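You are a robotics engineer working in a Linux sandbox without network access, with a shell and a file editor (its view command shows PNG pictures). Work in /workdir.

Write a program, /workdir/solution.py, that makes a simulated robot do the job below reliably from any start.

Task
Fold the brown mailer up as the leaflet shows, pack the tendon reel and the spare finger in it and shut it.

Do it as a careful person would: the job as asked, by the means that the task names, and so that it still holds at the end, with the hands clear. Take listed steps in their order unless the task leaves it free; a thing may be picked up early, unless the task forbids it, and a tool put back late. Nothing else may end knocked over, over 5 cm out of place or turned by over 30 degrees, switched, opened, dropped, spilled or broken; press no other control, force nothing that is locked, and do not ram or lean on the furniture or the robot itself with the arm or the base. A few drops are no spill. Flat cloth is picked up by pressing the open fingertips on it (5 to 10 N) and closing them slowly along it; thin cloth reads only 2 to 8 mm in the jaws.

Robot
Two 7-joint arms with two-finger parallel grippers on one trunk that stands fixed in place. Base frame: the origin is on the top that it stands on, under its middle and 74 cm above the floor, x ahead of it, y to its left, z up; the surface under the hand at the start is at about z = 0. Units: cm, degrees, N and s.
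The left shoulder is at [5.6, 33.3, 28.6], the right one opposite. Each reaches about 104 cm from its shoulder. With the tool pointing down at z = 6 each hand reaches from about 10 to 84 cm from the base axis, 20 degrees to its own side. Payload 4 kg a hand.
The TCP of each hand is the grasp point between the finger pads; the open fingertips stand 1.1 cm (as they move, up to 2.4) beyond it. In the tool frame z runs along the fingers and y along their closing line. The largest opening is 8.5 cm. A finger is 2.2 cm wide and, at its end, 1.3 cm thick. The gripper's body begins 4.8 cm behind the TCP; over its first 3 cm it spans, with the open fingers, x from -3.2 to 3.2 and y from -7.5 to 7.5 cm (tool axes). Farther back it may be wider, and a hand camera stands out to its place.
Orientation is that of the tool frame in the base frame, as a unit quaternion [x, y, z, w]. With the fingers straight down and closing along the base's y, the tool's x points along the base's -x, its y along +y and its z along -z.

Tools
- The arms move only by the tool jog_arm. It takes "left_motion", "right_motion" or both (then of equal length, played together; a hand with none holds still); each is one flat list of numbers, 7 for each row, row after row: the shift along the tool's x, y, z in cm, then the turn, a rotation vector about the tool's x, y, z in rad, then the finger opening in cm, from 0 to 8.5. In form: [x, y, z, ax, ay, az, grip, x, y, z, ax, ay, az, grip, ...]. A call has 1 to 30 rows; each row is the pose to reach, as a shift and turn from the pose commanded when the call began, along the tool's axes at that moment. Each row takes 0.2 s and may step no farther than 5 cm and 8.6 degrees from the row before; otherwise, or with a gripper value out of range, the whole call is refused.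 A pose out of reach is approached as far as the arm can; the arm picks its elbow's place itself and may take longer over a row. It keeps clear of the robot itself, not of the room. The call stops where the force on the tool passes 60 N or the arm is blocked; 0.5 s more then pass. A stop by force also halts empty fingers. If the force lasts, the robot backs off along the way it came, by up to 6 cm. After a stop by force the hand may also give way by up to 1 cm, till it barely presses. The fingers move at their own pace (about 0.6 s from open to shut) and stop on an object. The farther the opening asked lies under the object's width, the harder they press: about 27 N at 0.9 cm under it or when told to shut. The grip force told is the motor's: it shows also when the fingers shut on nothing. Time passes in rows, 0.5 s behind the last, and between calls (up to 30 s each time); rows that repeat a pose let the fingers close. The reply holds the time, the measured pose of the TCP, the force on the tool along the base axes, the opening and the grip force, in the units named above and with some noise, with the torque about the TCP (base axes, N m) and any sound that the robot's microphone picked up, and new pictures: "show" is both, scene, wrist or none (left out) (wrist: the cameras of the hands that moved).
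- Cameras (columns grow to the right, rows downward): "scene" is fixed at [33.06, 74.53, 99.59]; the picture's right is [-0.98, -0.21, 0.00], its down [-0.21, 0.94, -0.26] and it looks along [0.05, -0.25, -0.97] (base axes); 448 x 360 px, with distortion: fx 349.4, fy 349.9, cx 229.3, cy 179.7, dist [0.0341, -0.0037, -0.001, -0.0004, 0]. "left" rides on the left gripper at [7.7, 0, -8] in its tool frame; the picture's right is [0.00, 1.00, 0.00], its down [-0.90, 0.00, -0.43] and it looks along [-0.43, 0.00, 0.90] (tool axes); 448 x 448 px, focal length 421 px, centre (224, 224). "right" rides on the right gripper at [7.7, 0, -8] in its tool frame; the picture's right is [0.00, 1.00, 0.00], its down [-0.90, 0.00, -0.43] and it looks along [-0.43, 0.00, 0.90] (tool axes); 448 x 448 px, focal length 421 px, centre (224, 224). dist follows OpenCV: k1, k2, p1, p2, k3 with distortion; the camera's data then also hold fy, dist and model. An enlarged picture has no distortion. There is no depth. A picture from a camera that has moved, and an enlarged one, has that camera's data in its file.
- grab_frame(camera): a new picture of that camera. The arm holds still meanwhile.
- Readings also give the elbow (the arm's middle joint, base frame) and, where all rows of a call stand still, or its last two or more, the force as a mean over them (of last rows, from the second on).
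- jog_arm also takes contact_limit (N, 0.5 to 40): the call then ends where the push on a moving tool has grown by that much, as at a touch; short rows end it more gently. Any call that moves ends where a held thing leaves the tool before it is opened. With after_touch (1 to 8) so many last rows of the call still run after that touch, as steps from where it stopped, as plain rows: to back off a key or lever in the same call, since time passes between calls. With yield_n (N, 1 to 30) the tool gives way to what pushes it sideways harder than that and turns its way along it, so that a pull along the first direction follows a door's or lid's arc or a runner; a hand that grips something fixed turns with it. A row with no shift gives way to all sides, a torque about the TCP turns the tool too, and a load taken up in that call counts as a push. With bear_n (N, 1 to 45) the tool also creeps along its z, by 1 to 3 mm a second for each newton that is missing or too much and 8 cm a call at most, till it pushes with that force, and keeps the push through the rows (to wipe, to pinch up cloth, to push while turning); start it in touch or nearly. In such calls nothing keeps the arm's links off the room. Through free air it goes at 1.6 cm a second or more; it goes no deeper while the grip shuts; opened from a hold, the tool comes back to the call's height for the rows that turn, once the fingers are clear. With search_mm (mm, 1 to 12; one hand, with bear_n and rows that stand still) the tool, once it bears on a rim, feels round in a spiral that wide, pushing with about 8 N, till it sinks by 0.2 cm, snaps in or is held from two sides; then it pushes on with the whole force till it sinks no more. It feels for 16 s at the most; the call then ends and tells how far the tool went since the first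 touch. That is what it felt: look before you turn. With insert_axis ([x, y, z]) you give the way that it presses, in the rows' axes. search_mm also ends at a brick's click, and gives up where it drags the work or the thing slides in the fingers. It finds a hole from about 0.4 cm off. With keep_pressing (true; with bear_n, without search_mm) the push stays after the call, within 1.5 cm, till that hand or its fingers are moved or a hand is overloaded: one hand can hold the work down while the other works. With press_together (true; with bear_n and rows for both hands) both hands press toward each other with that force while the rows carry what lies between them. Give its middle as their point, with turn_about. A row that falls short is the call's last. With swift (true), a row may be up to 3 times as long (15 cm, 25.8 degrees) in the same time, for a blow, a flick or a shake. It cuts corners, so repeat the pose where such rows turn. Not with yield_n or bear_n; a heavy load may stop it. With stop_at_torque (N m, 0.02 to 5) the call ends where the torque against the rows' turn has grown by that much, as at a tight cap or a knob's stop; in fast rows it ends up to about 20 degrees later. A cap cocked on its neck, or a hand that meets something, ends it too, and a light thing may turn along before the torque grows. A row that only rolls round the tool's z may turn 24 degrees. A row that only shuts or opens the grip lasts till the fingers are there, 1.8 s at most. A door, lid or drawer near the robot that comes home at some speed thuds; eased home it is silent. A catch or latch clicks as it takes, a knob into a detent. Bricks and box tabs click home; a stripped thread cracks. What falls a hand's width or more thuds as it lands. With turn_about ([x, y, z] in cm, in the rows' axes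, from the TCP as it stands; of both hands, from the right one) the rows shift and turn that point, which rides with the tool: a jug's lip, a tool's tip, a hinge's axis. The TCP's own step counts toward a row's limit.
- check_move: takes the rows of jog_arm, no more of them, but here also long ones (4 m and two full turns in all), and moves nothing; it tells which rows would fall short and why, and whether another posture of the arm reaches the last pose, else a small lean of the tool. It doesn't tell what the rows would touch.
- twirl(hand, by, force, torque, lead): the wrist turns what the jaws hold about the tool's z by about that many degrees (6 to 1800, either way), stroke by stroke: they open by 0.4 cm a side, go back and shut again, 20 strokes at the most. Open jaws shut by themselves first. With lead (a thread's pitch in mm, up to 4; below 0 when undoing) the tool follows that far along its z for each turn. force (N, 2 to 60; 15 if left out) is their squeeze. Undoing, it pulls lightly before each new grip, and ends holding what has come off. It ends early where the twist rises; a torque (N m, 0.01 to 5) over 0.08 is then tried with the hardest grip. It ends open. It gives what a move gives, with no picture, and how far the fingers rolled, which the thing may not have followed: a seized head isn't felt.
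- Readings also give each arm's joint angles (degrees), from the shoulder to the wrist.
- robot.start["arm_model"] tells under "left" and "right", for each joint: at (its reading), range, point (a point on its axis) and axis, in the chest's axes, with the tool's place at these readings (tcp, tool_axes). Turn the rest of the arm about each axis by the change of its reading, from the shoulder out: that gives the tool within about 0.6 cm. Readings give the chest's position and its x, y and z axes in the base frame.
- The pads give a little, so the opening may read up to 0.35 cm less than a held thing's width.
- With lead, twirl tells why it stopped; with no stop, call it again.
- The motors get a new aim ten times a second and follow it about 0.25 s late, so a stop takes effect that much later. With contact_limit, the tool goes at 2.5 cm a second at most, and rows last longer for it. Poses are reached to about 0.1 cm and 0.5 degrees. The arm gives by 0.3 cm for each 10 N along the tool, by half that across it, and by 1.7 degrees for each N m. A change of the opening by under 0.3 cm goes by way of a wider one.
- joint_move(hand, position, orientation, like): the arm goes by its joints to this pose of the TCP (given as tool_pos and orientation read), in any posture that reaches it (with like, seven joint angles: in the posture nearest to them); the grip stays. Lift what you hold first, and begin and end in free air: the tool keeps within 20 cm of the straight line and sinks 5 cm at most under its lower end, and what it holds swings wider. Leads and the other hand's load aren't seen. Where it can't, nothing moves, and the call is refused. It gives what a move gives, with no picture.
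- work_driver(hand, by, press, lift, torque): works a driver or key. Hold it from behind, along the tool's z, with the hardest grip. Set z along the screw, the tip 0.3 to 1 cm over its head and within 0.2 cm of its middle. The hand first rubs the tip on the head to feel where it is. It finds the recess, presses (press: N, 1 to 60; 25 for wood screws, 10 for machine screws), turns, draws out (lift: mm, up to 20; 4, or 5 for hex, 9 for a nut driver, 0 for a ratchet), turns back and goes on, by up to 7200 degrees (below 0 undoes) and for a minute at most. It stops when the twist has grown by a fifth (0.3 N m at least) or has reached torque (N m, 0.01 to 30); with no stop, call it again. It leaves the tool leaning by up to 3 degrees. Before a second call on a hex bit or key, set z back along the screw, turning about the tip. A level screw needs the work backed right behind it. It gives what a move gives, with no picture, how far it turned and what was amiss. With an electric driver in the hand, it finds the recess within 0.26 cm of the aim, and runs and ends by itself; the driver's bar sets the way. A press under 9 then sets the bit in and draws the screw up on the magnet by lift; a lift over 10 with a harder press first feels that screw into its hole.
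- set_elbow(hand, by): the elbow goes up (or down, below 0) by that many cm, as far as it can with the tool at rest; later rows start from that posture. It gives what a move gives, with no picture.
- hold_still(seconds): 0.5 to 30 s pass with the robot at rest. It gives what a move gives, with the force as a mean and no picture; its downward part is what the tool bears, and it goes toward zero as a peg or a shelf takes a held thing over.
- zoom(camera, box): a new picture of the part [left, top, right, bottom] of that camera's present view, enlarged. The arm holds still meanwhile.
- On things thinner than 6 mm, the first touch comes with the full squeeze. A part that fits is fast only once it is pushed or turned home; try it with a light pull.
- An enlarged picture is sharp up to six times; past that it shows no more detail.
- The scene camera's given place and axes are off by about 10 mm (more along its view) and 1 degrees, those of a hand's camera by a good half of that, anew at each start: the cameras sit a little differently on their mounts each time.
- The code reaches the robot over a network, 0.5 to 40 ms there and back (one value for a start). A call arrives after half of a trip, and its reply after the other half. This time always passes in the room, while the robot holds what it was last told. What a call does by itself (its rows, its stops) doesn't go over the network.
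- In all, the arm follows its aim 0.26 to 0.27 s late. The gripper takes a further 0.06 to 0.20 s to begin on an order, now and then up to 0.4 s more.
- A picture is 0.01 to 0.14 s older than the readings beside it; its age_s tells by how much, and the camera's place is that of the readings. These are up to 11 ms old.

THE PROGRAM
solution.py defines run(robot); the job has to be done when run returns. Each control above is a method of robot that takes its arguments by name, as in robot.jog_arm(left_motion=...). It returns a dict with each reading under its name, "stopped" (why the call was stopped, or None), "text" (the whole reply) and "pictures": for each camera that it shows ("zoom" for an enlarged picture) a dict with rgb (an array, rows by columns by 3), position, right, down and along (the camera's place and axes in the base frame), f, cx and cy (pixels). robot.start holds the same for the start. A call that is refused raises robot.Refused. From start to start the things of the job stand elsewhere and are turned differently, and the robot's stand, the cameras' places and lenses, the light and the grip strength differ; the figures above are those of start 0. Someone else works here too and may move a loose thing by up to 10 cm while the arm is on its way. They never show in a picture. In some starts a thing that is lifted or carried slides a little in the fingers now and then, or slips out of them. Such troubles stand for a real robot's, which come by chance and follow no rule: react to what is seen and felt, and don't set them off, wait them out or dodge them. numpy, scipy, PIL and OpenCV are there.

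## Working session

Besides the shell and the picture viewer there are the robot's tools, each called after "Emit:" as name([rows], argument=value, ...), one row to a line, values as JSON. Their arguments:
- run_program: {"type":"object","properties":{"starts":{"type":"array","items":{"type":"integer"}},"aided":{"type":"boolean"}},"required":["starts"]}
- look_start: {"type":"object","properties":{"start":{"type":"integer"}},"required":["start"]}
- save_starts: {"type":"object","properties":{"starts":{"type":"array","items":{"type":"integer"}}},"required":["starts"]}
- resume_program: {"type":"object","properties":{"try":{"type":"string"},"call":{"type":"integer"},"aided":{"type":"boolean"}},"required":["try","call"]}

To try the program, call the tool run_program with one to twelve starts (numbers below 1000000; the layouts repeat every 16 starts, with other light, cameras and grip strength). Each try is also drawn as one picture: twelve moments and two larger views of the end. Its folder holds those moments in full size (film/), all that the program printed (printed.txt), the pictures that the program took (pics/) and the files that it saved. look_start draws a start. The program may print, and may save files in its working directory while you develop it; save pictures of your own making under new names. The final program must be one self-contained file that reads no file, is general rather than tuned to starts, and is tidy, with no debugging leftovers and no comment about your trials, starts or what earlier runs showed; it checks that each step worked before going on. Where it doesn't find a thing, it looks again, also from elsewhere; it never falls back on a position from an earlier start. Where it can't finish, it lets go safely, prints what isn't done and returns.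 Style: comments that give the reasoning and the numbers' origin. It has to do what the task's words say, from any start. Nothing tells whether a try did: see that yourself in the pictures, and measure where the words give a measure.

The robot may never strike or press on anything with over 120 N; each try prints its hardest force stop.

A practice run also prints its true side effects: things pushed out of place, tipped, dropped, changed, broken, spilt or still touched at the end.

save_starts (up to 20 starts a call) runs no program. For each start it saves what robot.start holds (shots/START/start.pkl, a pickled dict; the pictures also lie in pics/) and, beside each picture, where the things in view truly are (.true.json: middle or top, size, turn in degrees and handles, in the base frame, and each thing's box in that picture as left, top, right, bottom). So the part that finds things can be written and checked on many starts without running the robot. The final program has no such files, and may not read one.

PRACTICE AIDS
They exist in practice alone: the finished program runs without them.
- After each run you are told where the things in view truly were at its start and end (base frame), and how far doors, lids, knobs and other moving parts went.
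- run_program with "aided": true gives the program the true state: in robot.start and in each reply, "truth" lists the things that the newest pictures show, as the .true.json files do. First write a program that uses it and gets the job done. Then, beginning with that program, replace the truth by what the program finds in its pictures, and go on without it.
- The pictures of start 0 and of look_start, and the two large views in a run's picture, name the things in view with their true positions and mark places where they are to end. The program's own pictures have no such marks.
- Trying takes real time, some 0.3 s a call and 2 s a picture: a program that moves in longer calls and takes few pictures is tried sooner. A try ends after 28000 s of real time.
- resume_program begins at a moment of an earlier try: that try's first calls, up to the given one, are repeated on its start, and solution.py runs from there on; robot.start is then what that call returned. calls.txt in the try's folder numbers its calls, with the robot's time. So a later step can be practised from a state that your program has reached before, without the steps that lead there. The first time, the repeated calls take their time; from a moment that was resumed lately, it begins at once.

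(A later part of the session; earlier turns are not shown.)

```bash
cd /workdir && cat src/c_plan.py
```

```text
# ---------------------------------------------------------------------------- the room

Thing = namedtuple('Thing', 'site size')           # lying on the table: (x, y, yaw) and its box


def to_local(site, points):
    return (np.asarray(points, float) - [site[0], site[1], 0]) @ rot(Z, site[2])


class Table(namedtuple('Table', 'yaw low high')):
    """Its extent along its own axes; its +Y is towards the wall."""

    def depth(self, points):
        """How far inside its edge."""
        q = to_local((0, 0, self.yaw), points)[..., :2]
        return np.minimum(q - self.low, self.high - q).min(-1)


def box_distance(points, low, high):
    beyond = np.maximum(np.subtract(low, points), points - high)
    return norm(np.maximum(beyond, 0)) + np.minimum(beyond.max(-1), 0)


def rod_distance(points, a, b, radius):
    a, b = np.array(a, float), np.array(b, float)
    along = np.clip((points - a) @ (b - a) / ((b - a) @ (b - a)), 0, 1)
    return norm(points - a - along[..., None] * (b - a)) - radius


class Room:
    """Distance to everything that must not be touched, kept on a grid."""
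    CORNER, CELL, SHAPE = np.array([-66, -105, 0.]), 1.5, (112, 141, 56)

    def __init__(self, table=None, leaflet=None):
        self.table, self.leaflet = table, leaflet
        self.points = p = self.CORNER + np.moveaxis(np.indices(self.SHAPE, 'f4'), 0, -1) * self.CELL
        columns = [rod_distance(p, shoulder - 40 * Z, shoulder, 4.7) for shoulder in SHOULDER.values()]
        trunk = [np.maximum(norm(p[..., :2] + (1.5, 0)) - 4.6, p[..., 2] - 9),    # its foot,
                 box_distance(p, (-12, -3, 8), (8, 3, 13)),                       # its bracket
                 rod_distance(p, (-1, 0, 10), (-22, 0, 75), 3.5)]                 # and its pole
        around = [np.full(self.SHAPE, 99.)]
        if leaflet is not None:                                                   # an easel leaning back
            q = to_local(leaflet, p)
            around.append(np.maximum(box_distance(q, (-21.3, -9.8, -9), (21.3, 300, 27)),
                                     -(q[..., 1] + 9.8) * 0.87 + q[..., 2] * 0.49))
        if table is not None:
            # The wall is behind the table.  At either end, a counter of the usual size (90 cm high,
            # 62 deep) may stand against that wall, with jars on it a hand's length from its edge.
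            q = to_local((0, 0, table.yaw), p) - [0, table.high[1], 0]
            q[..., 0] = np.maximum(q[..., 0] - table.high[0], table.low[0] - q[..., 0])
            around += [-q[..., 1], box_distance(q, (2.5, -63, -9), (300, 99, 16.5)), box_distance(q, (14, -60, -9), (300, 99, 38))]
        self.trunk, self.own, self.furniture = (np.minimum.reduce(parts).astype('f4')
                                                for parts in (trunk, trunk + columns, around))
        self.set_things([])

    def set_things(self, things):
        self.around = self.furniture.copy()
        for thing in things:
            q = to_local(thing.site, self.points[:, :, :12])
            half = np.array(thing.size) / 2
            near = box_distance(q, -half * [1, 1, 9], half * [1, 1, 2])
            self.around[:, :, :12] = np.minimum(self.around[:, :, :12], near)
        self.grid = np.minimum(self.own, self.around)

    def gap(self, points, grid=None):
        index = np.moveaxis((np.asarray(points) - self.CORNER) / self.CELL, -1, 0)
        return ndimage.map_coordinates(self.grid if grid is None else grid, index, order=1, mode='nearest')

    def arm_gap(self, balls, first=0):
        """The two balls next to the shoulder are left out: they always overlap its own column."""
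        keep = np.r_[first:len(BALLS) + 5, -3:0]
        return (self.gap(balls[..., keep, :]) - ARM_RADII[keep]).min(-1)


# ---------------------------------------------------------------------------- choosing strokes and sites

def placed(sites, poses):
    """Poses of the mailer frame in the base frame; arrays of sites and of poses broadcast."""
    sites = np.asarray(sites, float)
    turn = rot(Z, sites[..., 2])
    return Pose(apply(turn, poses.p) + sites * [1, 1, 0], turn @ poses.R, poses.grip)


def shifted(poses, by):
    return [pose._replace(p=pose.p + by) for pose in poses]


def picked(poses, *index):
    return Pose(*(part[index] for part in poses))


def comfort(room, hand, poses):
    """Least margin of each pose, to the joints' limits and (less 1 cm) to the room."""
    ease = posture(hand, poses.p, poses.R)[2]
    fine = ease > 0
    balls = arm_balls(hand, poses.p[fine], poses.R[fine], np.broadcast_to(poses.grip, ease.shape)[fine])[0]
    ease[fine] = np.minimum(ease[fine], room.arm_gap(balls) - 1)
    return ease


def margins(room, step, sites, worker, wanted=0.):
    """Margins of a step's strokes and of its holds at each site; over 3 cm is as good as any.

    Whatever has fallen below the wanted margin is not looked at any further.
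    """
    strokes = np.tile(np.minimum(3 * step.stroke_room, step.limit[worker]), (len(sites), 1))
    for key in range(step.keys.p.shape[1]):
        i, j = np.nonzero(strokes > wanted)
        strokes[i, j] = np.minimum(strokes[i, j], comfort(room, worker, placed(sites[i], picked(step.keys, j, key))))
    if step.kind == 'wall':                                       # it begins at table height: best not at the table's edge
        beside = placed(sites[:, None], picked(step.keys, slice(None), 1))
        support = room.table.depth(beside.p + beside.R[..., 2] * 2.4)
        strokes = np.minimum(strokes, 0.4 + np.maximum(abs(support + 1) - 2.2, 0))
    if not step.may_hold:
        return strokes, np.full((len(sites), 1), 3.)
    holds = np.minimum(3 * step.hold_room, 3) * ((strokes > wanted) @ (2 * step.apart > wanted))
    for poses in (step.hovers, step.hold_poses):
        i, j = np.nonzero(holds > wanted)
        poses = placed(sites[i], picked(poses, j))
        holds[i, j] = np.minimum(holds[i, j], comfort(room, OTHER[worker], poses))
    pressing = np.array([hold.kind in ('base', 'flap') for hold in step.holds])[j]
    holds[i, j] = np.minimum(holds[i, j], np.where(pressing, room.table.depth(poses.p + poses.R[..., 2] * 2) - 4.5, 3))
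    return strokes, holds


def best_margin(room, step, sites, wanted):
    """For each site, the margin of the step's best pair of stroke and hold."""
    best = np.full(len(sites), -9.)
    for worker, k in itertools.product(HANDS, range(0, len(sites), 300)):
        strokes, holds = margins(room, step.prepare(), sites[k:k + 300], worker, wanted)
        for i in np.nonzero((strokes.max(1) > wanted) & (holds.max(1) > wanted))[0]:
            best[k + i] = max(best[k + i], np.minimum(np.minimum(strokes[i, :, None], holds[i]), 2 * step.apart).max())
    return best


Plan = namedtuple('Plan', 'margin worker number stroke hold')


def plans(room, step, site, held=None):
    """The ways to do a step where the mailer lies, best first; `held` is the (hand, hold) in use."""
    @functools.cache
    def working(worker, i):
        poses = placed(site, stacked(step.strokes[i]))
        return comfort(room, worker, poses).min(), arm_balls(worker, *poses)[0][::4]

    options = []
    for worker in HANDS:
        (strokes,), (holds,) = margins(room, step.prepare(), site[None], worker)
        for i in np.nonzero(strokes > 0)[0]:
            strokes[i] = min(strokes[i], working(worker, i)[0])
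        pairs = np.minimum(np.minimum(strokes[:, None], holds), 2 * step.apart)
        merit = pairs + 0.15 * (strokes[:, None] + holds + np.minimum(step.apart, 4)) - step.twist / 60
        merit -= 0.03 * lean_of(step.keys.R[:, 2, None])          # upright is surer
        for hand, number in step.tried:                           # what has failed is likely to fail again
            merit -= (hand == worker) * (0.3 + (np.arange(len(strokes))[:, None] == number))
        if step.may_hold:
            merit -= 0.01 * lean_of(step.hold_poses.R)
            merit += [held is not None and held[0] != worker and held[1] is hold for hold in step.holds]
        options += [(-merit[i, j], pairs[i, j], worker, i, j) for i, j in zip(*np.nonzero(pairs > 0))]
    for _, margin, worker, i, j in sorted(options)[:200]:
        if step.may_hold:
            one, other = working(worker, i)[1], arm_balls(OTHER[worker], *placed(site, step.holds[j].pose))[0]
            links = slice(len(BALLS), None)
            if min(balls_gap(one, ARM_RADII, other[links], LINK_RADII).min(),
                   balls_gap(one[:, links], LINK_RADII, other, ARM_RADII).min()) < 2.5:
                continue
        yield Plan(margin, worker, i, step.strokes[i], step.holds[j])


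class Slides:
    """All the sites that the card can be slid to without brushing anything, and the ways there."""
    REACH, CELL, TURN = 32, 1.0, 5

    def __init__(self, room, site, folds, tight=False):
        self.room = room
        rim = np.concatenate([on_panel(name, along_outline(panel.outline, 3), folds) for name, panel in PANELS.items()])
        self.rim = rim[np.unique((rim / 1.5).round(), axis=0, return_index=True)[1]]
        steps = np.arange(-self.REACH, self.REACH + 1) * self.CELL
        # A flat blank can only be drawn along under the fingertips, which does not turn it.
        turns = np.arange(0, 360, self.TURN) if 'front wall' in folds else [0]
        self.sites = site + np.stack(np.meshgrid(steps, steps, turns, indexing='ij'), -1)
        self.start, self.pinched = np.array(site, float), 'front wall' in folds
        dots, unheld = raised_dots(folds), raised_dots(folds, set(PANELS) - {'front wall'})
        self.holds = [hold for hold in HOLDS if hold.kind in (('pinch',) if self.pinched else ('base', 'flap'))
                      and min(hand_gap(hold.pose._replace(grip=hold.hover.grip), dots, slice(2, None)),
                              hand_gap(hold.pose, unheld), hand_gap(hold.hover, dots)) > 0.4]
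        # A flat flap fits under an arm's column, but is only taken there if it starts there or room is tight.
        flat = self.rim[:, 2] < 0.5
        tight = tight or (flat.any() and self.clearance(self.start, room.own, self.rim[flat]) < 0.15)
        parts = (room.around, self.rim), (room.own, self.rim[~flat]), (room.trunk if tight else room.own, self.rim[flat])
        self.tests = [(grid, rim, self.clearance(self.start, grid, rim) - 0.15) for grid, rim in parts if len(rim)]
        free = np.stack([self.is_clear(layer) for layer in np.moveaxis(self.sites, 2, 0)], -1)
        regions = ndimage.label(np.tile(free, 3), np.ones((3, 3, 3)))[0]      # three times round, as yaws wrap
        free = (regions == regions[self.REACH, self.REACH, len(turns)]).reshape(*free.shape[:2], 3, -1).any(2) & free
        free[free] = self.can_hold(self.sites[free])
        index = np.arange(free.size).reshape(free.shape)
        links = []
        for move in itertools.product((-1, 0, 1), repeat=3):
            if move > (0, 0, 0) and abs(move[2]) < len(turns):
                neighbour = np.roll(index, move, (0, 1, 2))
                both = free & free.flat[neighbour]
                both[[0, -1]] = both[:, [0, -1]] = False
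                cost = norm(np.multiply(move, (self.CELL, self.CELL, self.TURN * 0.2)))
                links.append((index[both], neighbour[both], np.full(both.sum(), cost)))
        a, b, cost = map(np.concatenate, zip(*links))
        self.cost, self.previous = dijkstra(sparse.csr_matrix((cost, (a, b)), shape=(free.size,) * 2), False,
                                            index[self.REACH, self.REACH, 0], return_predecessors=True)
        self.coarse = (index[2::3, 2::3, ::2] if len(turns) > 1 else index[::2, ::2]).ravel()
        self.sites = self.sites.reshape(-1, 3)

    def clearance(self, sites, grid=None, rim=None):
        return self.room.gap(to_world(sites[..., None, :], self.rim if rim is None else rim), grid).min(-1)

    def is_clear(self, sites):
        """A card that starts close to something may take a while to get clear."""
        corners = to_world(sites[..., None, :], np.pad(PANELS['base'].outline, ((0, 0), (0, 1))))
        support = self.room.table.depth(corners)
        away = norm((sites - self.start)[..., :2]) + abs(wrap((sites - self.start)[..., 2])) * 0.2
        free = (support.mean(-1) > 4) | (away < 6)
        for grid, rim, at_start in self.tests:
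            free[free] = self.clearance(sites[free], grid, rim) > np.minimum(at_start + 0.08 * away[free], 1.2)
        return free

    def hold_margin(self, hand, hold, sites):
        poses = placed(sites, hold.pose._replace(grip=np.full(len(sites), hold.pose.grip)))
        support = 9 if self.pinched else self.room.table.depth(poses.p + poses.R[..., 2] * 2) - 4.5
        return np.minimum(comfort(self.room, hand, poses), support)

    def can_hold(self, sites):
        found = norm((sites - self.start) * [1, 1, 0.2]) < 0.1
        for hold, hand in itertools.product(sorted(self.holds, key=lambda hold: hold.pose.R[2, 2]), HANDS):
            if not found.all():
                found[~found] = self.hold_margin(hand, hold, sites[~found]) > 0.8
        return found

    def route(self, goal):
        """Sites along the way to one of self.sites, with the grid's stairs cut off."""
        cells = [goal]
        while self.previous[cells[-1]] >= 0:
            cells.append(self.previous[cells[-1]])
        sites = self.sites[cells[::-1]]
        sites[:, 2] = np.unwrap(sites[:, 2], period=360)
        route, k = [sites[0]], 0
        while k < len(sites) - 1:
            for j in range(len(sites) - 1, k, -1):
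                line = np.linspace(sites[k], sites[j], j - k + 1)[1:]
                if j == k + 1 or (self.is_clear(line).all() and self.can_hold(line).all()):
                    break
            route += list(np.linspace(sites[k], sites[j], 3 * (j - k) + 1)[1:])
            k = j
        return np.array(route)


def better_site(room, slides, steps, wanted):
    """The index of the reachable site that suits the longest run of the coming steps, or None."""
    cells = np.nonzero(np.isfinite(slides.cost))[0]
    cells = cells if len(cells) < 1500 else np.intersect1d(cells, slides.coarse)
    cells = cells[slides.clearance(slides.sites[cells]) > np.clip(slides.clearance(slides.start) - 0.15, 0.5, 1.2)]
    least, runs = np.full(len(cells), 2.), []
    for step in steps:
        least = np.minimum(least, best_margin(room, step, slides.sites[cells], wanted))
        cells, least = cells[least > wanted], least[least > wanted]
        if not len(cells):
            break
        order = np.argsort(slides.cost[cells] * 0.02 - least)
        runs.append(cells[order[:45:3]])
        cells, least = cells[order[:1500]], least[order[:1500]]
    for count in range(len(runs), 0, -1):                         # so far the arms were looked at one by one
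        for cell in runs[count - 1]:
            found = (next(plans(room, step, slides.sites[cell]), None) for step in steps[:count])
            if all(plan and plan.margin > wanted for plan in found):
                return cell
    return None


# ---------------------------------------------------------------------------- ways through free air

def polar(hand, pose):
    """A pose as heading and distance from the arm's column, height, lean (2) and roll.

    The roll is counted as the last joint counts it, so that straight lines in these numbers
    never run through that joint's end.
    """
    offset, axis = pose.p - SHOULDER[hand], pose.R[:, 2]
    lean = lean_of(pose.R) * -axis[:2] / (norm(axis[:2]) + 1e-12)
    straight = leaned(pose.R, lean + 1e-12, -norm(lean))
    elbow, wrist, _ = posture(hand, pose.p, pose.R)
    joint = heading((wrist - elbow) @ pose.R)
    roll = joint + wrap(heading(straight[:, 0]) - heading(offset) - joint)
    return np.array([heading(offset), norm(offset[:2]), pose.p[2], *lean, roll])


def from_polar(hand, rows, grip):
    rows = np.asarray(rows, float)
    p = SHOULDER[hand] * [1, 1, 0] + rot(Z, rows[:, 0])[..., 0] * rows[:, 1:2] + rows[:, 2:3] * Z
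    lean = Rotation.from_rotvec(np.radians(np.stack([-rows[:, 4], rows[:, 3], 0 * rows[:, 0]], -1))).as_matrix()
    return Pose(p, lean @ upright(rows[:, 0] + rows[:, 5]), np.full(len(rows), grip))


POLAR_CM = np.array([0.75, 1, 1, 0.5, 0.5, 0.4])                 # what a unit of each is worth as a way


def polar_line(a, b):
    return np.linspace(a, b, int(norm((b - a) * POLAR_CM) / 1.5) + 2)[1:]


def air_route(room, hand, start, goal, other_balls, card_dots, load=()):
    """Poses from start to goal that keep clear of everything, or None.

    Tried in turn: straight, up and over, and two random trees grown towards each other.  `load`
    are balls (x, y, z, radius) in the tool frame.  Next to its ends a way need be no roomier
    than they are.
    """
    ends = np.array([polar(hand, start), polar(hand, goal)])
    load = np.reshape(load, (-1, 4))

    def gaps(rows):
        poses = from_polar(hand, rows, goal.grip)
        balls, ease = arm_balls(hand, *poses)
        found = [ease + 1.5, room.arm_gap(balls), balls_gap(balls, ARM_RADII, other_balls, ARM_RADII) - 0.5,
                 (balls[..., 2] - ARM_RADII).min(-1) - 0.5, [hand_gap(Pose(*pose), card_dots) for pose in zip(*poses)]]
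        if len(load):
            carried = poses.p[:, None] + load[:, :3] @ np.swapaxes(poses.R, -1, -2)
            found += [(room.gap(carried) - load[:, 3]).min(-1), balls_gap(carried, load[:, 3], other_balls, ARM_RADII),
                      balls_gap(carried, load[:, 3], card_dots, np.zeros(len(card_dots))),
                      room.table.depth(poses.p) - 4]                  # what slips out is to land on the table
        return np.transpose(found)

    at_ends = gaps(ends)
    if at_ends[1, 2] < -0.5:                                      # the other arm is where this one is to go
        return None

    def free_run(a, b):
        """The rows from a towards b, as far as they are free."""
        rows = polar_line(a, b)
        away = norm((rows[:, None] - ends) * POLAR_CM)
        wanted = np.minimum((at_ends + 0.05 * away[..., None]).min(1), 1.6) - 0.15
        return rows[np.logical_and.accumulate((gaps(rows) >= wanted).all(1))]

    def is_free(a, b):
        return len(free_run(a, b)) == len(polar_line(a, b))

    def grown():
        random = np.random.default_rng(0)
        trees = [[[end]] for end in ends]                         # each node is its way from the root
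        for k in range(300):
            aim = ends[random.integers(2)] + (random.normal(size=6) * [30, 12, 6, 16, 16, 50] + [0, 0, 14, 0, 0, 0]) * random.random()
            met = []
            for tree in trees[::(-1) ** k]:
                way = min(tree, key=lambda way: norm((way[-1] - aim) * POLAR_CM))
                run = free_run(way[-1], aim)
                if not len(run):
                    break
                tree.append(way + [run[-1]])
                met.append(tree[-1])
                if len(met) == 2 and np.allclose(run[-1], aim):
                    there, back = met[::(-1) ** k]
                    return there + back[-2::-1]
                aim = run[-1]
        return None

    simple = [ends] + [[ends[0], *(np.r_[end[:2], max(end[2], height), end[3:]] for end in ends), ends[1]]
                       for height in (ends[:, 2].max() + 3, 20, 28, 36)]
    corners = next((way for way in simple if all(map(is_free, way, way[1:]))), None)
    corners = grown() if corners is None else corners
    if corners is None:
        return None
    rows, k = [], 0
    while k < len(corners) - 1:                                   # leave out the corners that are not needed
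        j = next(j for j in range(len(corners) - 1, k, -1) if j == k + 1 or is_free(corners[k], corners[j]))
        rows, k = rows + list(polar_line(corners[k], corners[j])), j
    return [Pose(*pose) for pose in zip(*from_polar(hand, rows, goal.grip))]


def resting_poses(room, hand, near, avoid):
    """High, upright poses for an idle hand that keep clear of these arm balls, nearest first."""
    rows = np.array(list(itertools.product(range(-150, 151, 12), (30, 38, 46, 54), (27, 34), [0], [0], (-90, 0, 90))))
    poses = from_polar(hand, rows, near.grip)
    balls = arm_balls(hand, *poses)[0]
    margin = np.minimum(comfort(room, hand, poses), balls_gap(balls[:, None], ARM_RADII, avoid, ARM_RADII).min(1) / 2.5)
    cost = norm((rows - polar(hand, near)) * POLAR_CM) - 12 * np.minimum(margin, 4)
    return [Pose(*(part[k] for part in poses)) for k in np.argsort(cost) if margin[k] > 1.5]
```

```bash
cd /workdir && cat /tmp/o1.txt; cat dev/prof.py; python dev/prof.py /tmp/mock0.prof | head -70
```

```text
The mailer is folded, packed and shut.
0    182s cpu, sim 661s, calls 254
import pstats,sys,io
s=io.StringIO(); p=pstats.Stats(sys.argv[1],stream=s); print('total',round(p.total_tt))
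rows=[(v[3],v[2],v[0],k[2],k[0].split('/')[-1][:12]) for k,v in p.stats.items()]
print('CUM',' | '.join(f'{n}:{c:.0f}/{N}' for c,t,N,n,f in sorted(rows,reverse=True) if f[1:2]=='_' or f=='<string>')[:1300] )
print('OWN',' | '.join(f'{n[:28]}:{t:.1f}/{N}' for c,t,N,n,f in sorted(rows,key=lambda r:-r[1])[:22]))
total 184
CUM run:182/1 | do:175/17 | attempt:137/17 | choose:133/17 | reposition:115/4 | better_site:57/4 | best_margin:51/19 | __init__:49/4 | look_at:49/48 | look_at_card:47/44 | find_card:44/19 | is_clear:42/303 | clearance:39/933 | worked:38/17 | in_sight:38/7135 | worth:37/4084 | <genexpr>:37/10916 | comfort:36/5033 | gap:35/7610 | prepare:35/278 | margins:29/272 | to_world:21/8519 | apply:19/15264 | arm_gap:18/6151 | plans:18/429 | arm_balls:16/14206 | hand_gap:15/49260 | posture:14/25175 | placement:10/353609 | norm:10/524857 | on_panel:10/212026 | raised_dots:8/10732 | rot:8/92483 | unit:7/296740 | hold_margin:7/472 | can_hold:7/10 | <lambda>:5/368 | ear_stroke:5/368 | set_things:5/114 | note:5/112 | <genexpr>:5/65 | <genexpr>:5/65 | picks:5/52 | at:5/11560 | hand_balls:5/14898 | box_distance:4/128 | working:4/1677 | try_flights:4/88 | sees:4/7309 | placed:3/6745 | move:3/231 | polar:3/5169 | balls_gap:3/8000 | pushing:3/19700 | leaned:2/32363 | <lambda>:2/220 | wing_stroke:2/220 | travel:2/42 | at:2/8140 | upright:2/24745 | looking_poses:2/48 | is_packed:2/2 | to_local:2/7852 | fly:2/100 | rotvec:2/7902 | get_ready:2/15 | air_route:2/100 | slide:2/4 | <module>:1/1 | __init__:1/2 | <lambda>:1/303 | gaps:1/353 | meet:1/10 | <genexpr>:1/20 | free_run:1/253 | asides:1/18 | resting_poses:
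OWN <built-in method scipy.ndima:29.4/7610 | <method 'reduce' of 'numpy.u:20.1/1321170 | apply:18.5/15264 | in_sight:15.4/7135 | hand_gap:8.0/49260 | placement:6.6/353609 | posture:5.9/25175 | rot:4.9/92483 | hand_balls:4.6/14898 | roll:4.1/121449 | gap:4.1/7610 | on_panel:3.8/212026 | norm:3.6/524857 | arm_balls:3.1/14206 | arm_gap:2.8/6151 | eye:2.7/454507 | balls_gap:2.5/8000 | to_world:2.4/8519 | unit:2.1/296740 | sees:1.5/7309 | box_distance:1.5/128 | <built-in method numpy.zeros:1.3/845552
```

```bash
cd /workdir && cat src/d_arms.py src/f_looking.py
```

```text
# ---------------------------------------------------------------------------- driving the arms

class Arms:
    """The robot's controls in terms of poses in the base frame."""

    def __init__(self, robot, room):
        self.robot, self.room, self.reading, self.clicks = robot, room, robot.start, 0
        self.aim = {hand: self.pose(hand) for hand in HANDS}     # what each hand was last told
        self.pressing = None                                      # (hand, force) while one holds the card down
        self.loads = {}                                           # of a hand that carries: balls (x, y, z, radius) in its frame

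    def pose(self, hand):
        return Pose(np.array(self.reading[f'{hand}_tool_pos'], float),
                    Rotation.from_quat(self.reading[f'{hand}_orientation']).as_matrix(),
                    float(np.clip(self.reading[f'{hand}_grip_width'], 0, OPEN)))

    def force(self, hand):
        return np.array(self.reading.get(f'{hand}_mean force', self.reading[f'{hand}_wrist_force']), float)

    def torque(self, hand):
        """About the TCP, in N cm."""
        return np.array(self.reading[f'{hand}_wrist_torque'], float) * 100

    def balls(self, hand):
        return arm_balls(hand, *self.pose(hand), np.array(self.reading[f'{hand}_elbow'], float))[0]

    def call(self, control, **arguments):
        try:
            reading = getattr(self.robot, control)(**arguments)
        except self.robot.Refused as refusal:
            raise Trouble(f'{control} was refused: {refusal}') from refusal
        self.clicks += 'click' in reading['text']
        if 'left_tool_pos' in reading:
            self.reading = reading
        return reading

    def settle(self, hand, turn=False):
        """Count from where the hand is.  After a stop the robot does so too, also for its turn."""
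        pose, aim = self.pose(hand), self.aim[hand]
        self.aim[hand] = Pose(pose.p, pose.R if turn else aim.R, aim.grip)

    def move(self, hand, poses, stride=4.6, swing=8.2, **options):
        """Run through these poses, a row each or more if far apart.  Returns why it stopped."""
        if self.pressing and self.pressing[0] == hand:
            self.pressing = None
        while poses:
            origin, rows = self.aim[hand], []
            for pose in poses:
                last = rows[-1] if rows else origin
                turn = rotvec(last.R.T @ pose.R)
                count = int(max(norm(pose.p - last.p) / stride, np.degrees(norm(turn)) / swing)) + 1
                rows += [Pose(last.p + (pose.p - last.p) * share, last.R @ Rotation.from_rotvec(turn * share).as_matrix(), pose.grip)
                         for share in np.arange(1, count + 1) / count]
            batch = list(itertools.takewhile(lambda row: norm(rotvec(origin.R.T @ row.R)) < 2.6, rows[:30]))
            if self.safe_rows(hand, batch) < len(batch):
                self.raise_elbow(hand, 3)
                batch = batch[:self.safe_rows(hand, batch)]
                if not batch:
                    raise Trouble(f'the {hand} elbow has no room')
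            motion = [float(value) for row in batch
                      for value in (*(row.p - origin.p) @ origin.R, *rotvec(origin.R.T @ row.R), row.grip)]
            reading = self.call('jog_arm', **{f'{hand}_motion': motion}, **options)
            self.aim[hand], poses, stopped = batch[-1], rows[len(batch):], reading['stopped']
            if 'out of reach' in reading['text'] and norm(self.pose(hand).p - batch[-1].p) > 0.5:
                stopped = stopped or 'out of reach'
            if stopped:
                self.settle(hand, True)
                if 'held thing left' not in stopped or hand in self.loads:
                    return stopped
                # Also told when fingertips merely come off the card: go on from the nearest row.
                poses = rows[np.argmin([norm(row.p - self.aim[hand].p) for row in batch]):]
                if self.pressing:
                    self.settle(self.pressing[0], True)
                    self.keep_pressing(*self.pressing)
            elif 'bear_n' in options:
                # The robot has crept on by itself, and its aim lies ahead by what the arm gives.
                way = origin.R @ options['insert_axis']
                give = options['bear_n'] * (0.015 + 0.015 * (way @ origin.R[:, 2]) ** 2)
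                crept = way * ((self.pose(hand).p - batch[-1].p) @ way + give)
                self.aim[hand], *poses = [row._replace(p=row.p + crept) for row in [batch[-1]] + poses]
        return None

    def elbows(self, hand, rows):
        """Where the elbow will be at these rows: the robot turns its joints by the least that makes each step."""
        model, angles, elbows = self.robot.start['arm_model'][hand], np.array(self.reading[f'{hand}_joint angles'], float), []
        for row, share in itertools.product(rows, (0.5, 1)):
            R, shift, axes, points = np.eye(3), SHOULDER[hand] * Z, [], []
            for axis, point, change in zip(model['axis'], model['point'], angles - model['at']):
                axes.append(R @ axis)
                points.append(R @ point + shift)
                turn = rot(axes[-1], change)
                R, shift = turn @ R, turn @ (shift - points[-1]) + points[-1]
            p, tool = R @ model['tcp'] + shift, R @ np.transpose(model['tool_axes'])
            jacobian = np.hstack([np.cross(axes, p - points), axes]).T
            step = np.linalg.pinv(jacobian) @ np.r_[row.p - p, rotvec(row.R @ tool.T)] * share
            elbows.append(points[3] + step[:3] @ np.cross(axes[:3], points[3] - points[:3]))
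            angles += np.degrees(step)
        return np.array(elbows[1::2])

    def safe_rows(self, hand, rows):
        """That way the elbow drifts to the side, while the plans count on its being up.  How many rows keep it clear?"""
        planned, real = (self.room.arm_gap(arm_balls(hand, *stacked(rows), elbows)[0], len(BALLS))
                         for elbows in (None, self.elbows(hand, rows)))
        now = self.room.arm_gap(self.balls(hand), len(BALLS))
        return np.logical_and.accumulate(real > np.clip(np.minimum(planned - 2, now - 0.3), min(now - 0.3, 0.5), 2.5)).sum()

    def raise_elbow(self, hand, tolerance):
        """One call takes back about half of the drift."""
        for _ in range(3):
            if norm(posture(hand, *self.pose(hand)[:2])[0] - self.reading[f'{hand}_elbow']) > tolerance:
                self.call('set_elbow', hand=hand, by=10)

    def shift(self, hand, by, **options):
        return self.move(hand, [self.aim[hand]._replace(p=self.aim[hand].p + by)], **options)

    def grip(self, hand, opening):
        self.move(hand, [self.aim[hand]._replace(grip=opening)] * 5)

    def touch(self, hand, by, force, stride=0.2):
        """Go slowly until something is felt."""
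        return self.shift(hand, by, stride=stride, contact_limit=force) is not None

    def bear(self, hand, poses, force, way=-Z, **options):
        """Run through poses while the robot keeps up a push."""
        return self.move(hand, poses, bear_n=force, insert_axis=(way @ self.aim[hand].R).tolist(), **options)

    def keep_pressing(self, hand, force, pose=None):
        self.bear(hand, [pose or self.aim[hand]] * (4 if pose else 8), force, keep_pressing=True)
        self.pressing = hand, force

# ---------------------------------------------------------------------------- getting about

class Flying:
    """Takes the hands through the air, past all that is known to be there."""

    def __init__(self, robot):
        self.room = Room()
        self.arms = Arms(robot, self.room)
        self.site = None                  # of the mailer
        self.seen = {}                    # its fold angles, as last seen
        self.held = None                  # (hand, hold) while it is being held

    def card_dots(self):
        return raised_dots({}) if self.site is None else to_world(self.site, raised_dots(self.seen))

    def fly(self, hand, route):
        arms = self.arms
        # The route's poses are 1.5 cm apart: take longer strides except next to its ends.
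        rows = [pose for k, pose in enumerate(route, 1 - len(route))
                if k % (2 if min(-k, k + len(route)) < 7 else 3) == 0]
        arms.settle(hand)
        stopped = arms.move(hand, rows)
        there = arms.pose(hand)
        if stopped or norm(there.p - route[-1].p) > 1 or norm(rotvec(there.R.T @ route[-1].R)) > 0.06:
            raise Trouble(f'the {hand} hand did not get where it was sent ({stopped or "out of reach"})')
        arms.raise_elbow(hand, 6.5)
        arms.settle(hand)

    def try_flights(self, flights):
        """Do these (hand, goal) flights one after the other, provided that there is a way for all."""
        arms, routes = self.arms, []
        poses, balls = ({hand: get(hand) for hand in HANDS} for get in (arms.pose, arms.balls))
        for hand, goal in flights:
            routes.append(air_route(self.room, hand, poses[hand], goal, balls[OTHER[hand]], self.card_dots(), arms.loads.get(hand, ())))
            if routes[-1] is None:
                return False
            poses[hand], balls[hand] = goal, arm_balls(hand, *goal)[0]
        for (hand, _), route in zip(flights, routes):
            self.fly(hand, route)
        return True

    def asides(self, hand, poses):
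        """A few flights that put an idle hand where the other one can take these poses."""
        avoid = np.concatenate([arm_balls(OTHER[hand], *poses)[0], self.arms.balls(OTHER[hand])[None]])
        return [(hand, pose) for pose in resting_poses(self.room, hand, self.arms.aim[hand], avoid)[:45:15]]

    def rise(self):
        """Take the free hands well above the card, unless the other one is busy."""
        for hand in HANDS:
            if not (self.held or self.arms.loads) and self.arms.pose(hand).p[2] < 24:
                any(self.try_flights([aside]) for aside in self.asides(hand, stacked([self.arms.pose(OTHER[hand])])))

    def travel(self, hand, goal, then=None):
        """Fly one hand; the other one steps aside if it is in the way.

        `then` are the poses that this hand is to work through, with the other one above the card's reach.
        """
        idle, poses = OTHER[hand], stacked([goal]) if then is None else then
        clear = (balls_gap(self.arms.balls(idle), ARM_RADII, arm_balls(hand, *poses)[0], ARM_RADII).min() > 3
                 and (then is None or self.arms.pose(idle).p[2] > 25))
        return ((clear and self.try_flights([(hand, goal)]))
                or any(self.try_flights([aside, (hand, goal)]) for aside in self.asides(idle, poses)))

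    def meet(self, goals):
        """Fly both hands to their goals, in whichever order leaves room."""
        orders = [[(hand, goals[hand]) for hand in order] for order in (HANDS, HANDS[::-1])]
        return (any(self.try_flights(order) for order in orders)
                or any(self.try_flights([aside, first, second]) for first, second in orders
                       for aside in self.asides(second[0], stacked([first[1]]))))


# ---------------------------------------------------------------------------- looking

class Looking(Flying):
    """Finds things with the hands' cameras; the fixed one is too coarse for the card's edges."""

    def __init__(self, robot):
        super().__init__(robot)
        self.lenses = {hand: Lens() for hand in HANDS}
        self.lying = {}                   # the sites of the items that are still on the table

    def view(self, hand):
        picture = self.arms.call('grab_frame', camera=hand)['pictures'][hand]
        return View(picture, robot_balls(*map(self.arms.balls, HANDS)), self.lenses[hand])

    def look_round(self, inwards):
        """Six pictures from each hand, turned round high up and this far towards the robot's middle."""
        arms, rows, views = self.arms, {}, []
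        middle = np.mean([[SHOULDER[hand], arms.pose(hand).p] for hand in HANDS], (0, 1))
        for hand in HANDS:
            pose = arms.pose(hand)
            rows[hand] = polar(hand, pose._replace(p=pose.p + inwards * unit((middle - pose.p) * [1, 1, 0])))
            rows[hand][1:5] = np.clip(rows[hand][1], 28, 44), 44, 0, 0
            arms.shift(hand, Z * max(38 - pose.p[2], 0))
            if not self.try_flights([(hand, picked(from_polar(hand, [rows[hand]], OPEN), 0))]):
                rows[hand] = polar(hand, arms.pose(hand))
        for hand, row in rows.items():
            for roll in np.arange(-150, 151, 60) * (-1 if row[5] > 0 else 1):
                goal = np.r_[row[:5], roll]
                arms.move(hand, [Pose(*pose) for pose in zip(*from_polar(hand, polar_line(row, goal)[::-4][::-1], OPEN))])
                views.append(self.view(hand))
                row = goal
            self.lenses[hand].wood = self.lenses[hand].wood or table_colour(views[-6:])
        return views

    def survey(self):
        """Find the blank, the table, the leaflet and the items."""
        views = []
        for inwards in (10, 16, -12):
            views += self.look_round(inwards)
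            site, match = find(views, card_pattern({}))
            if match > 0.5:
                self.site = fit_card(views, site, {}, calibrate=True).site
                table = find_table(views, self.site)
                leaflet, match = find(views, LEAFLET, table, None, (table.yaw, 25))
                if match > 0.5:
                    break
        else:
            raise Trouble('the blank and its leaflet were not found')
        self.room = self.arms.room = Room(table, leaflet)
        for item in LOOKS:
            self.note(item, find_item(views, item, table)[0])
        # The flat blank is a known pattern: seen from several sides, it shows how each camera sits on its mount.
        close = []
        for hand in HANDS * 3:
            close += self.look_at_card(close, [hand])
        fit = fit_card(views + close, self.site, {}, calibrate=True)
        self.site = fit.site
        if fit.share < 0.75:
            self.find_card()
        for item in LOOKS:
            self.locate(item)

    def look_at(self, target, distance, hands=HANDS, unlike=(), worth=None):
        """A list with one picture of the target, from another side than the views `unlike`; or an empty one.

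        `worth` tells how many cm of travel a camera's place is worth.
        """
        worth = worth or (lambda camera: 300 * camera.sees(target + ring(5, 0)).mean())
        arms, poses, options = self.arms, looking_poses(target, distance), []
        busy = set(arms.loads) | set(self.held[:1] if self.held else ())
        for hand in set(hands) - busy:
            now, other = polar(hand, arms.pose(hand)), arms.balls(OTHER[hand])
            for k in np.nonzero(comfort(self.room, hand, poses) > 1)[0]:
                pose = picked(poses, k)
                balls = arm_balls(hand, *pose)[0]
                crowded, camera = balls_gap(balls, ARM_RADII, other, ARM_RADII) < 3, hand_camera(pose, robot_balls(balls, other))
                if not (crowded and busy):
                    novel = min([0.7 * distance] + [norm(camera.p - view.p) for view in unlike]) / distance
                    cost = norm((polar(hand, pose) - now) * POLAR_CM) + 60 * crowded
                    options.append((cost - 150 * novel - worth(camera), hand, k))
        for _, hand, k in sorted(options)[:12:2]:
            if self.try_flights([(hand, picked(poses, k))]) if busy else self.travel(hand, picked(poses, k)):
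                return [self.view(hand)]
        return []

    def look_at_card(self, unlike, hands=HANDS, names=(), wide=False):
        """A picture with many of the card's edges in it, above all those of the panels named."""
        sets = [points[shows] for points, _, shows in (card_edges(self.seen, part) for part in (PANELS, family(names)) if part)]
        sets[0] = sets[0][::3]
        middle = np.mean([(points.min(0) + points.max(0)) / 2 for points in sets], 0)

        def worth(camera):
            return sum(200 * in_sight(camera, self.site, self.seen, points).mean() for points in sets)

        for distance in (55, 46) if wide else (46, 38, 55) if len(self.seen) < 2 else (40, 48, 33):
            views = self.look_at(to_world(self.site, middle), distance, hands, unlike, worth)
            if views:
                return views
        return []

    def find_card(self, step=None):
        """Measure the site and the folds anew, after a try at this step if one is given."""
        self.rise()
        names = step.goal if step else ()
        views = self.look_at_card([], names=names)
        for wide, sure in ((False, SURE), (True, SURE), (True, 0.9 * SURE)):
            views += self.look_at_card(views, names=names, wide=wide)
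            if not views:
                continue
            fit = read_card(views, self.site, self.seen, step)
            if fit.share < SURE:                                  # somebody may have moved it
                site = find(views, card_pattern(self.seen), self.room.table, self.site, (self.site[2], 40))[0]
                fit = max(fit, read_card(views, site, self.seen, step), key=lambda fit: fit.share)
            if fit.share >= sure and fit.doubt < 0.25:
                self.site, self.seen = fit.site, fit.folds
                return
        raise Trouble('the mailer was not found again')

    def card_has_moved(self, hands=HANDS):
        """A glance from where the hands stand.  It only raises the alarm: so close up, few edges show."""
        views = [self.view(hand) for hand in hands]
        here, elsewhere = (fit_card(views, self.site, self.seen, reach) for reach in (0, 1.5))
        moved = norm((here.site - self.site) * [1, 1, 0.2])
        return here.doubt < 9 and (here.share < max(0.6, elsewhere.share - 0.1) or moved > 0.6)

    def note(self, item, site):
        """Where an item lies on the table now; None once it is taken."""
        self.lying = {other: place for other, place in {**self.lying, item: site}.items() if place is not None}
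        self.room.set_things([Thing(place, other.size) for other, place in self.lying.items()])

    def locate(self, item, near=None):
        """Find an item close up; failing that from further off, and at last all over the table."""
        table, near = self.room.table, self.lying[item] if near is None else near
        views, spots = [], level_grid((15, 0), 75, 25).reshape(-1, 3)
        spots = spots[table.depth(spots) > 3]
        spots = [near * [1, 1, 0]] * 2 + list(spots[np.argsort(norm(spots - near * [1, 1, 0]))])
        for spot in [None] + spots:
            if spot is not None:
                views += self.look_at(spot, 48, unlike=views[-1:])
                near, match = find_item(views[-1:], item, table) if views else (near, 0)
                if match < 0.5:
                    continue
            close = self.look_at(near * [1, 1, 0], 26) or self.look_at(near * [1, 1, 0], 34)
            site, match = find_item(close, item, table, near) if close else (near, 0)
            if match > 0.7:
                return self.note(item, site)
        raise Trouble(f'the {item.name} was not found')
```

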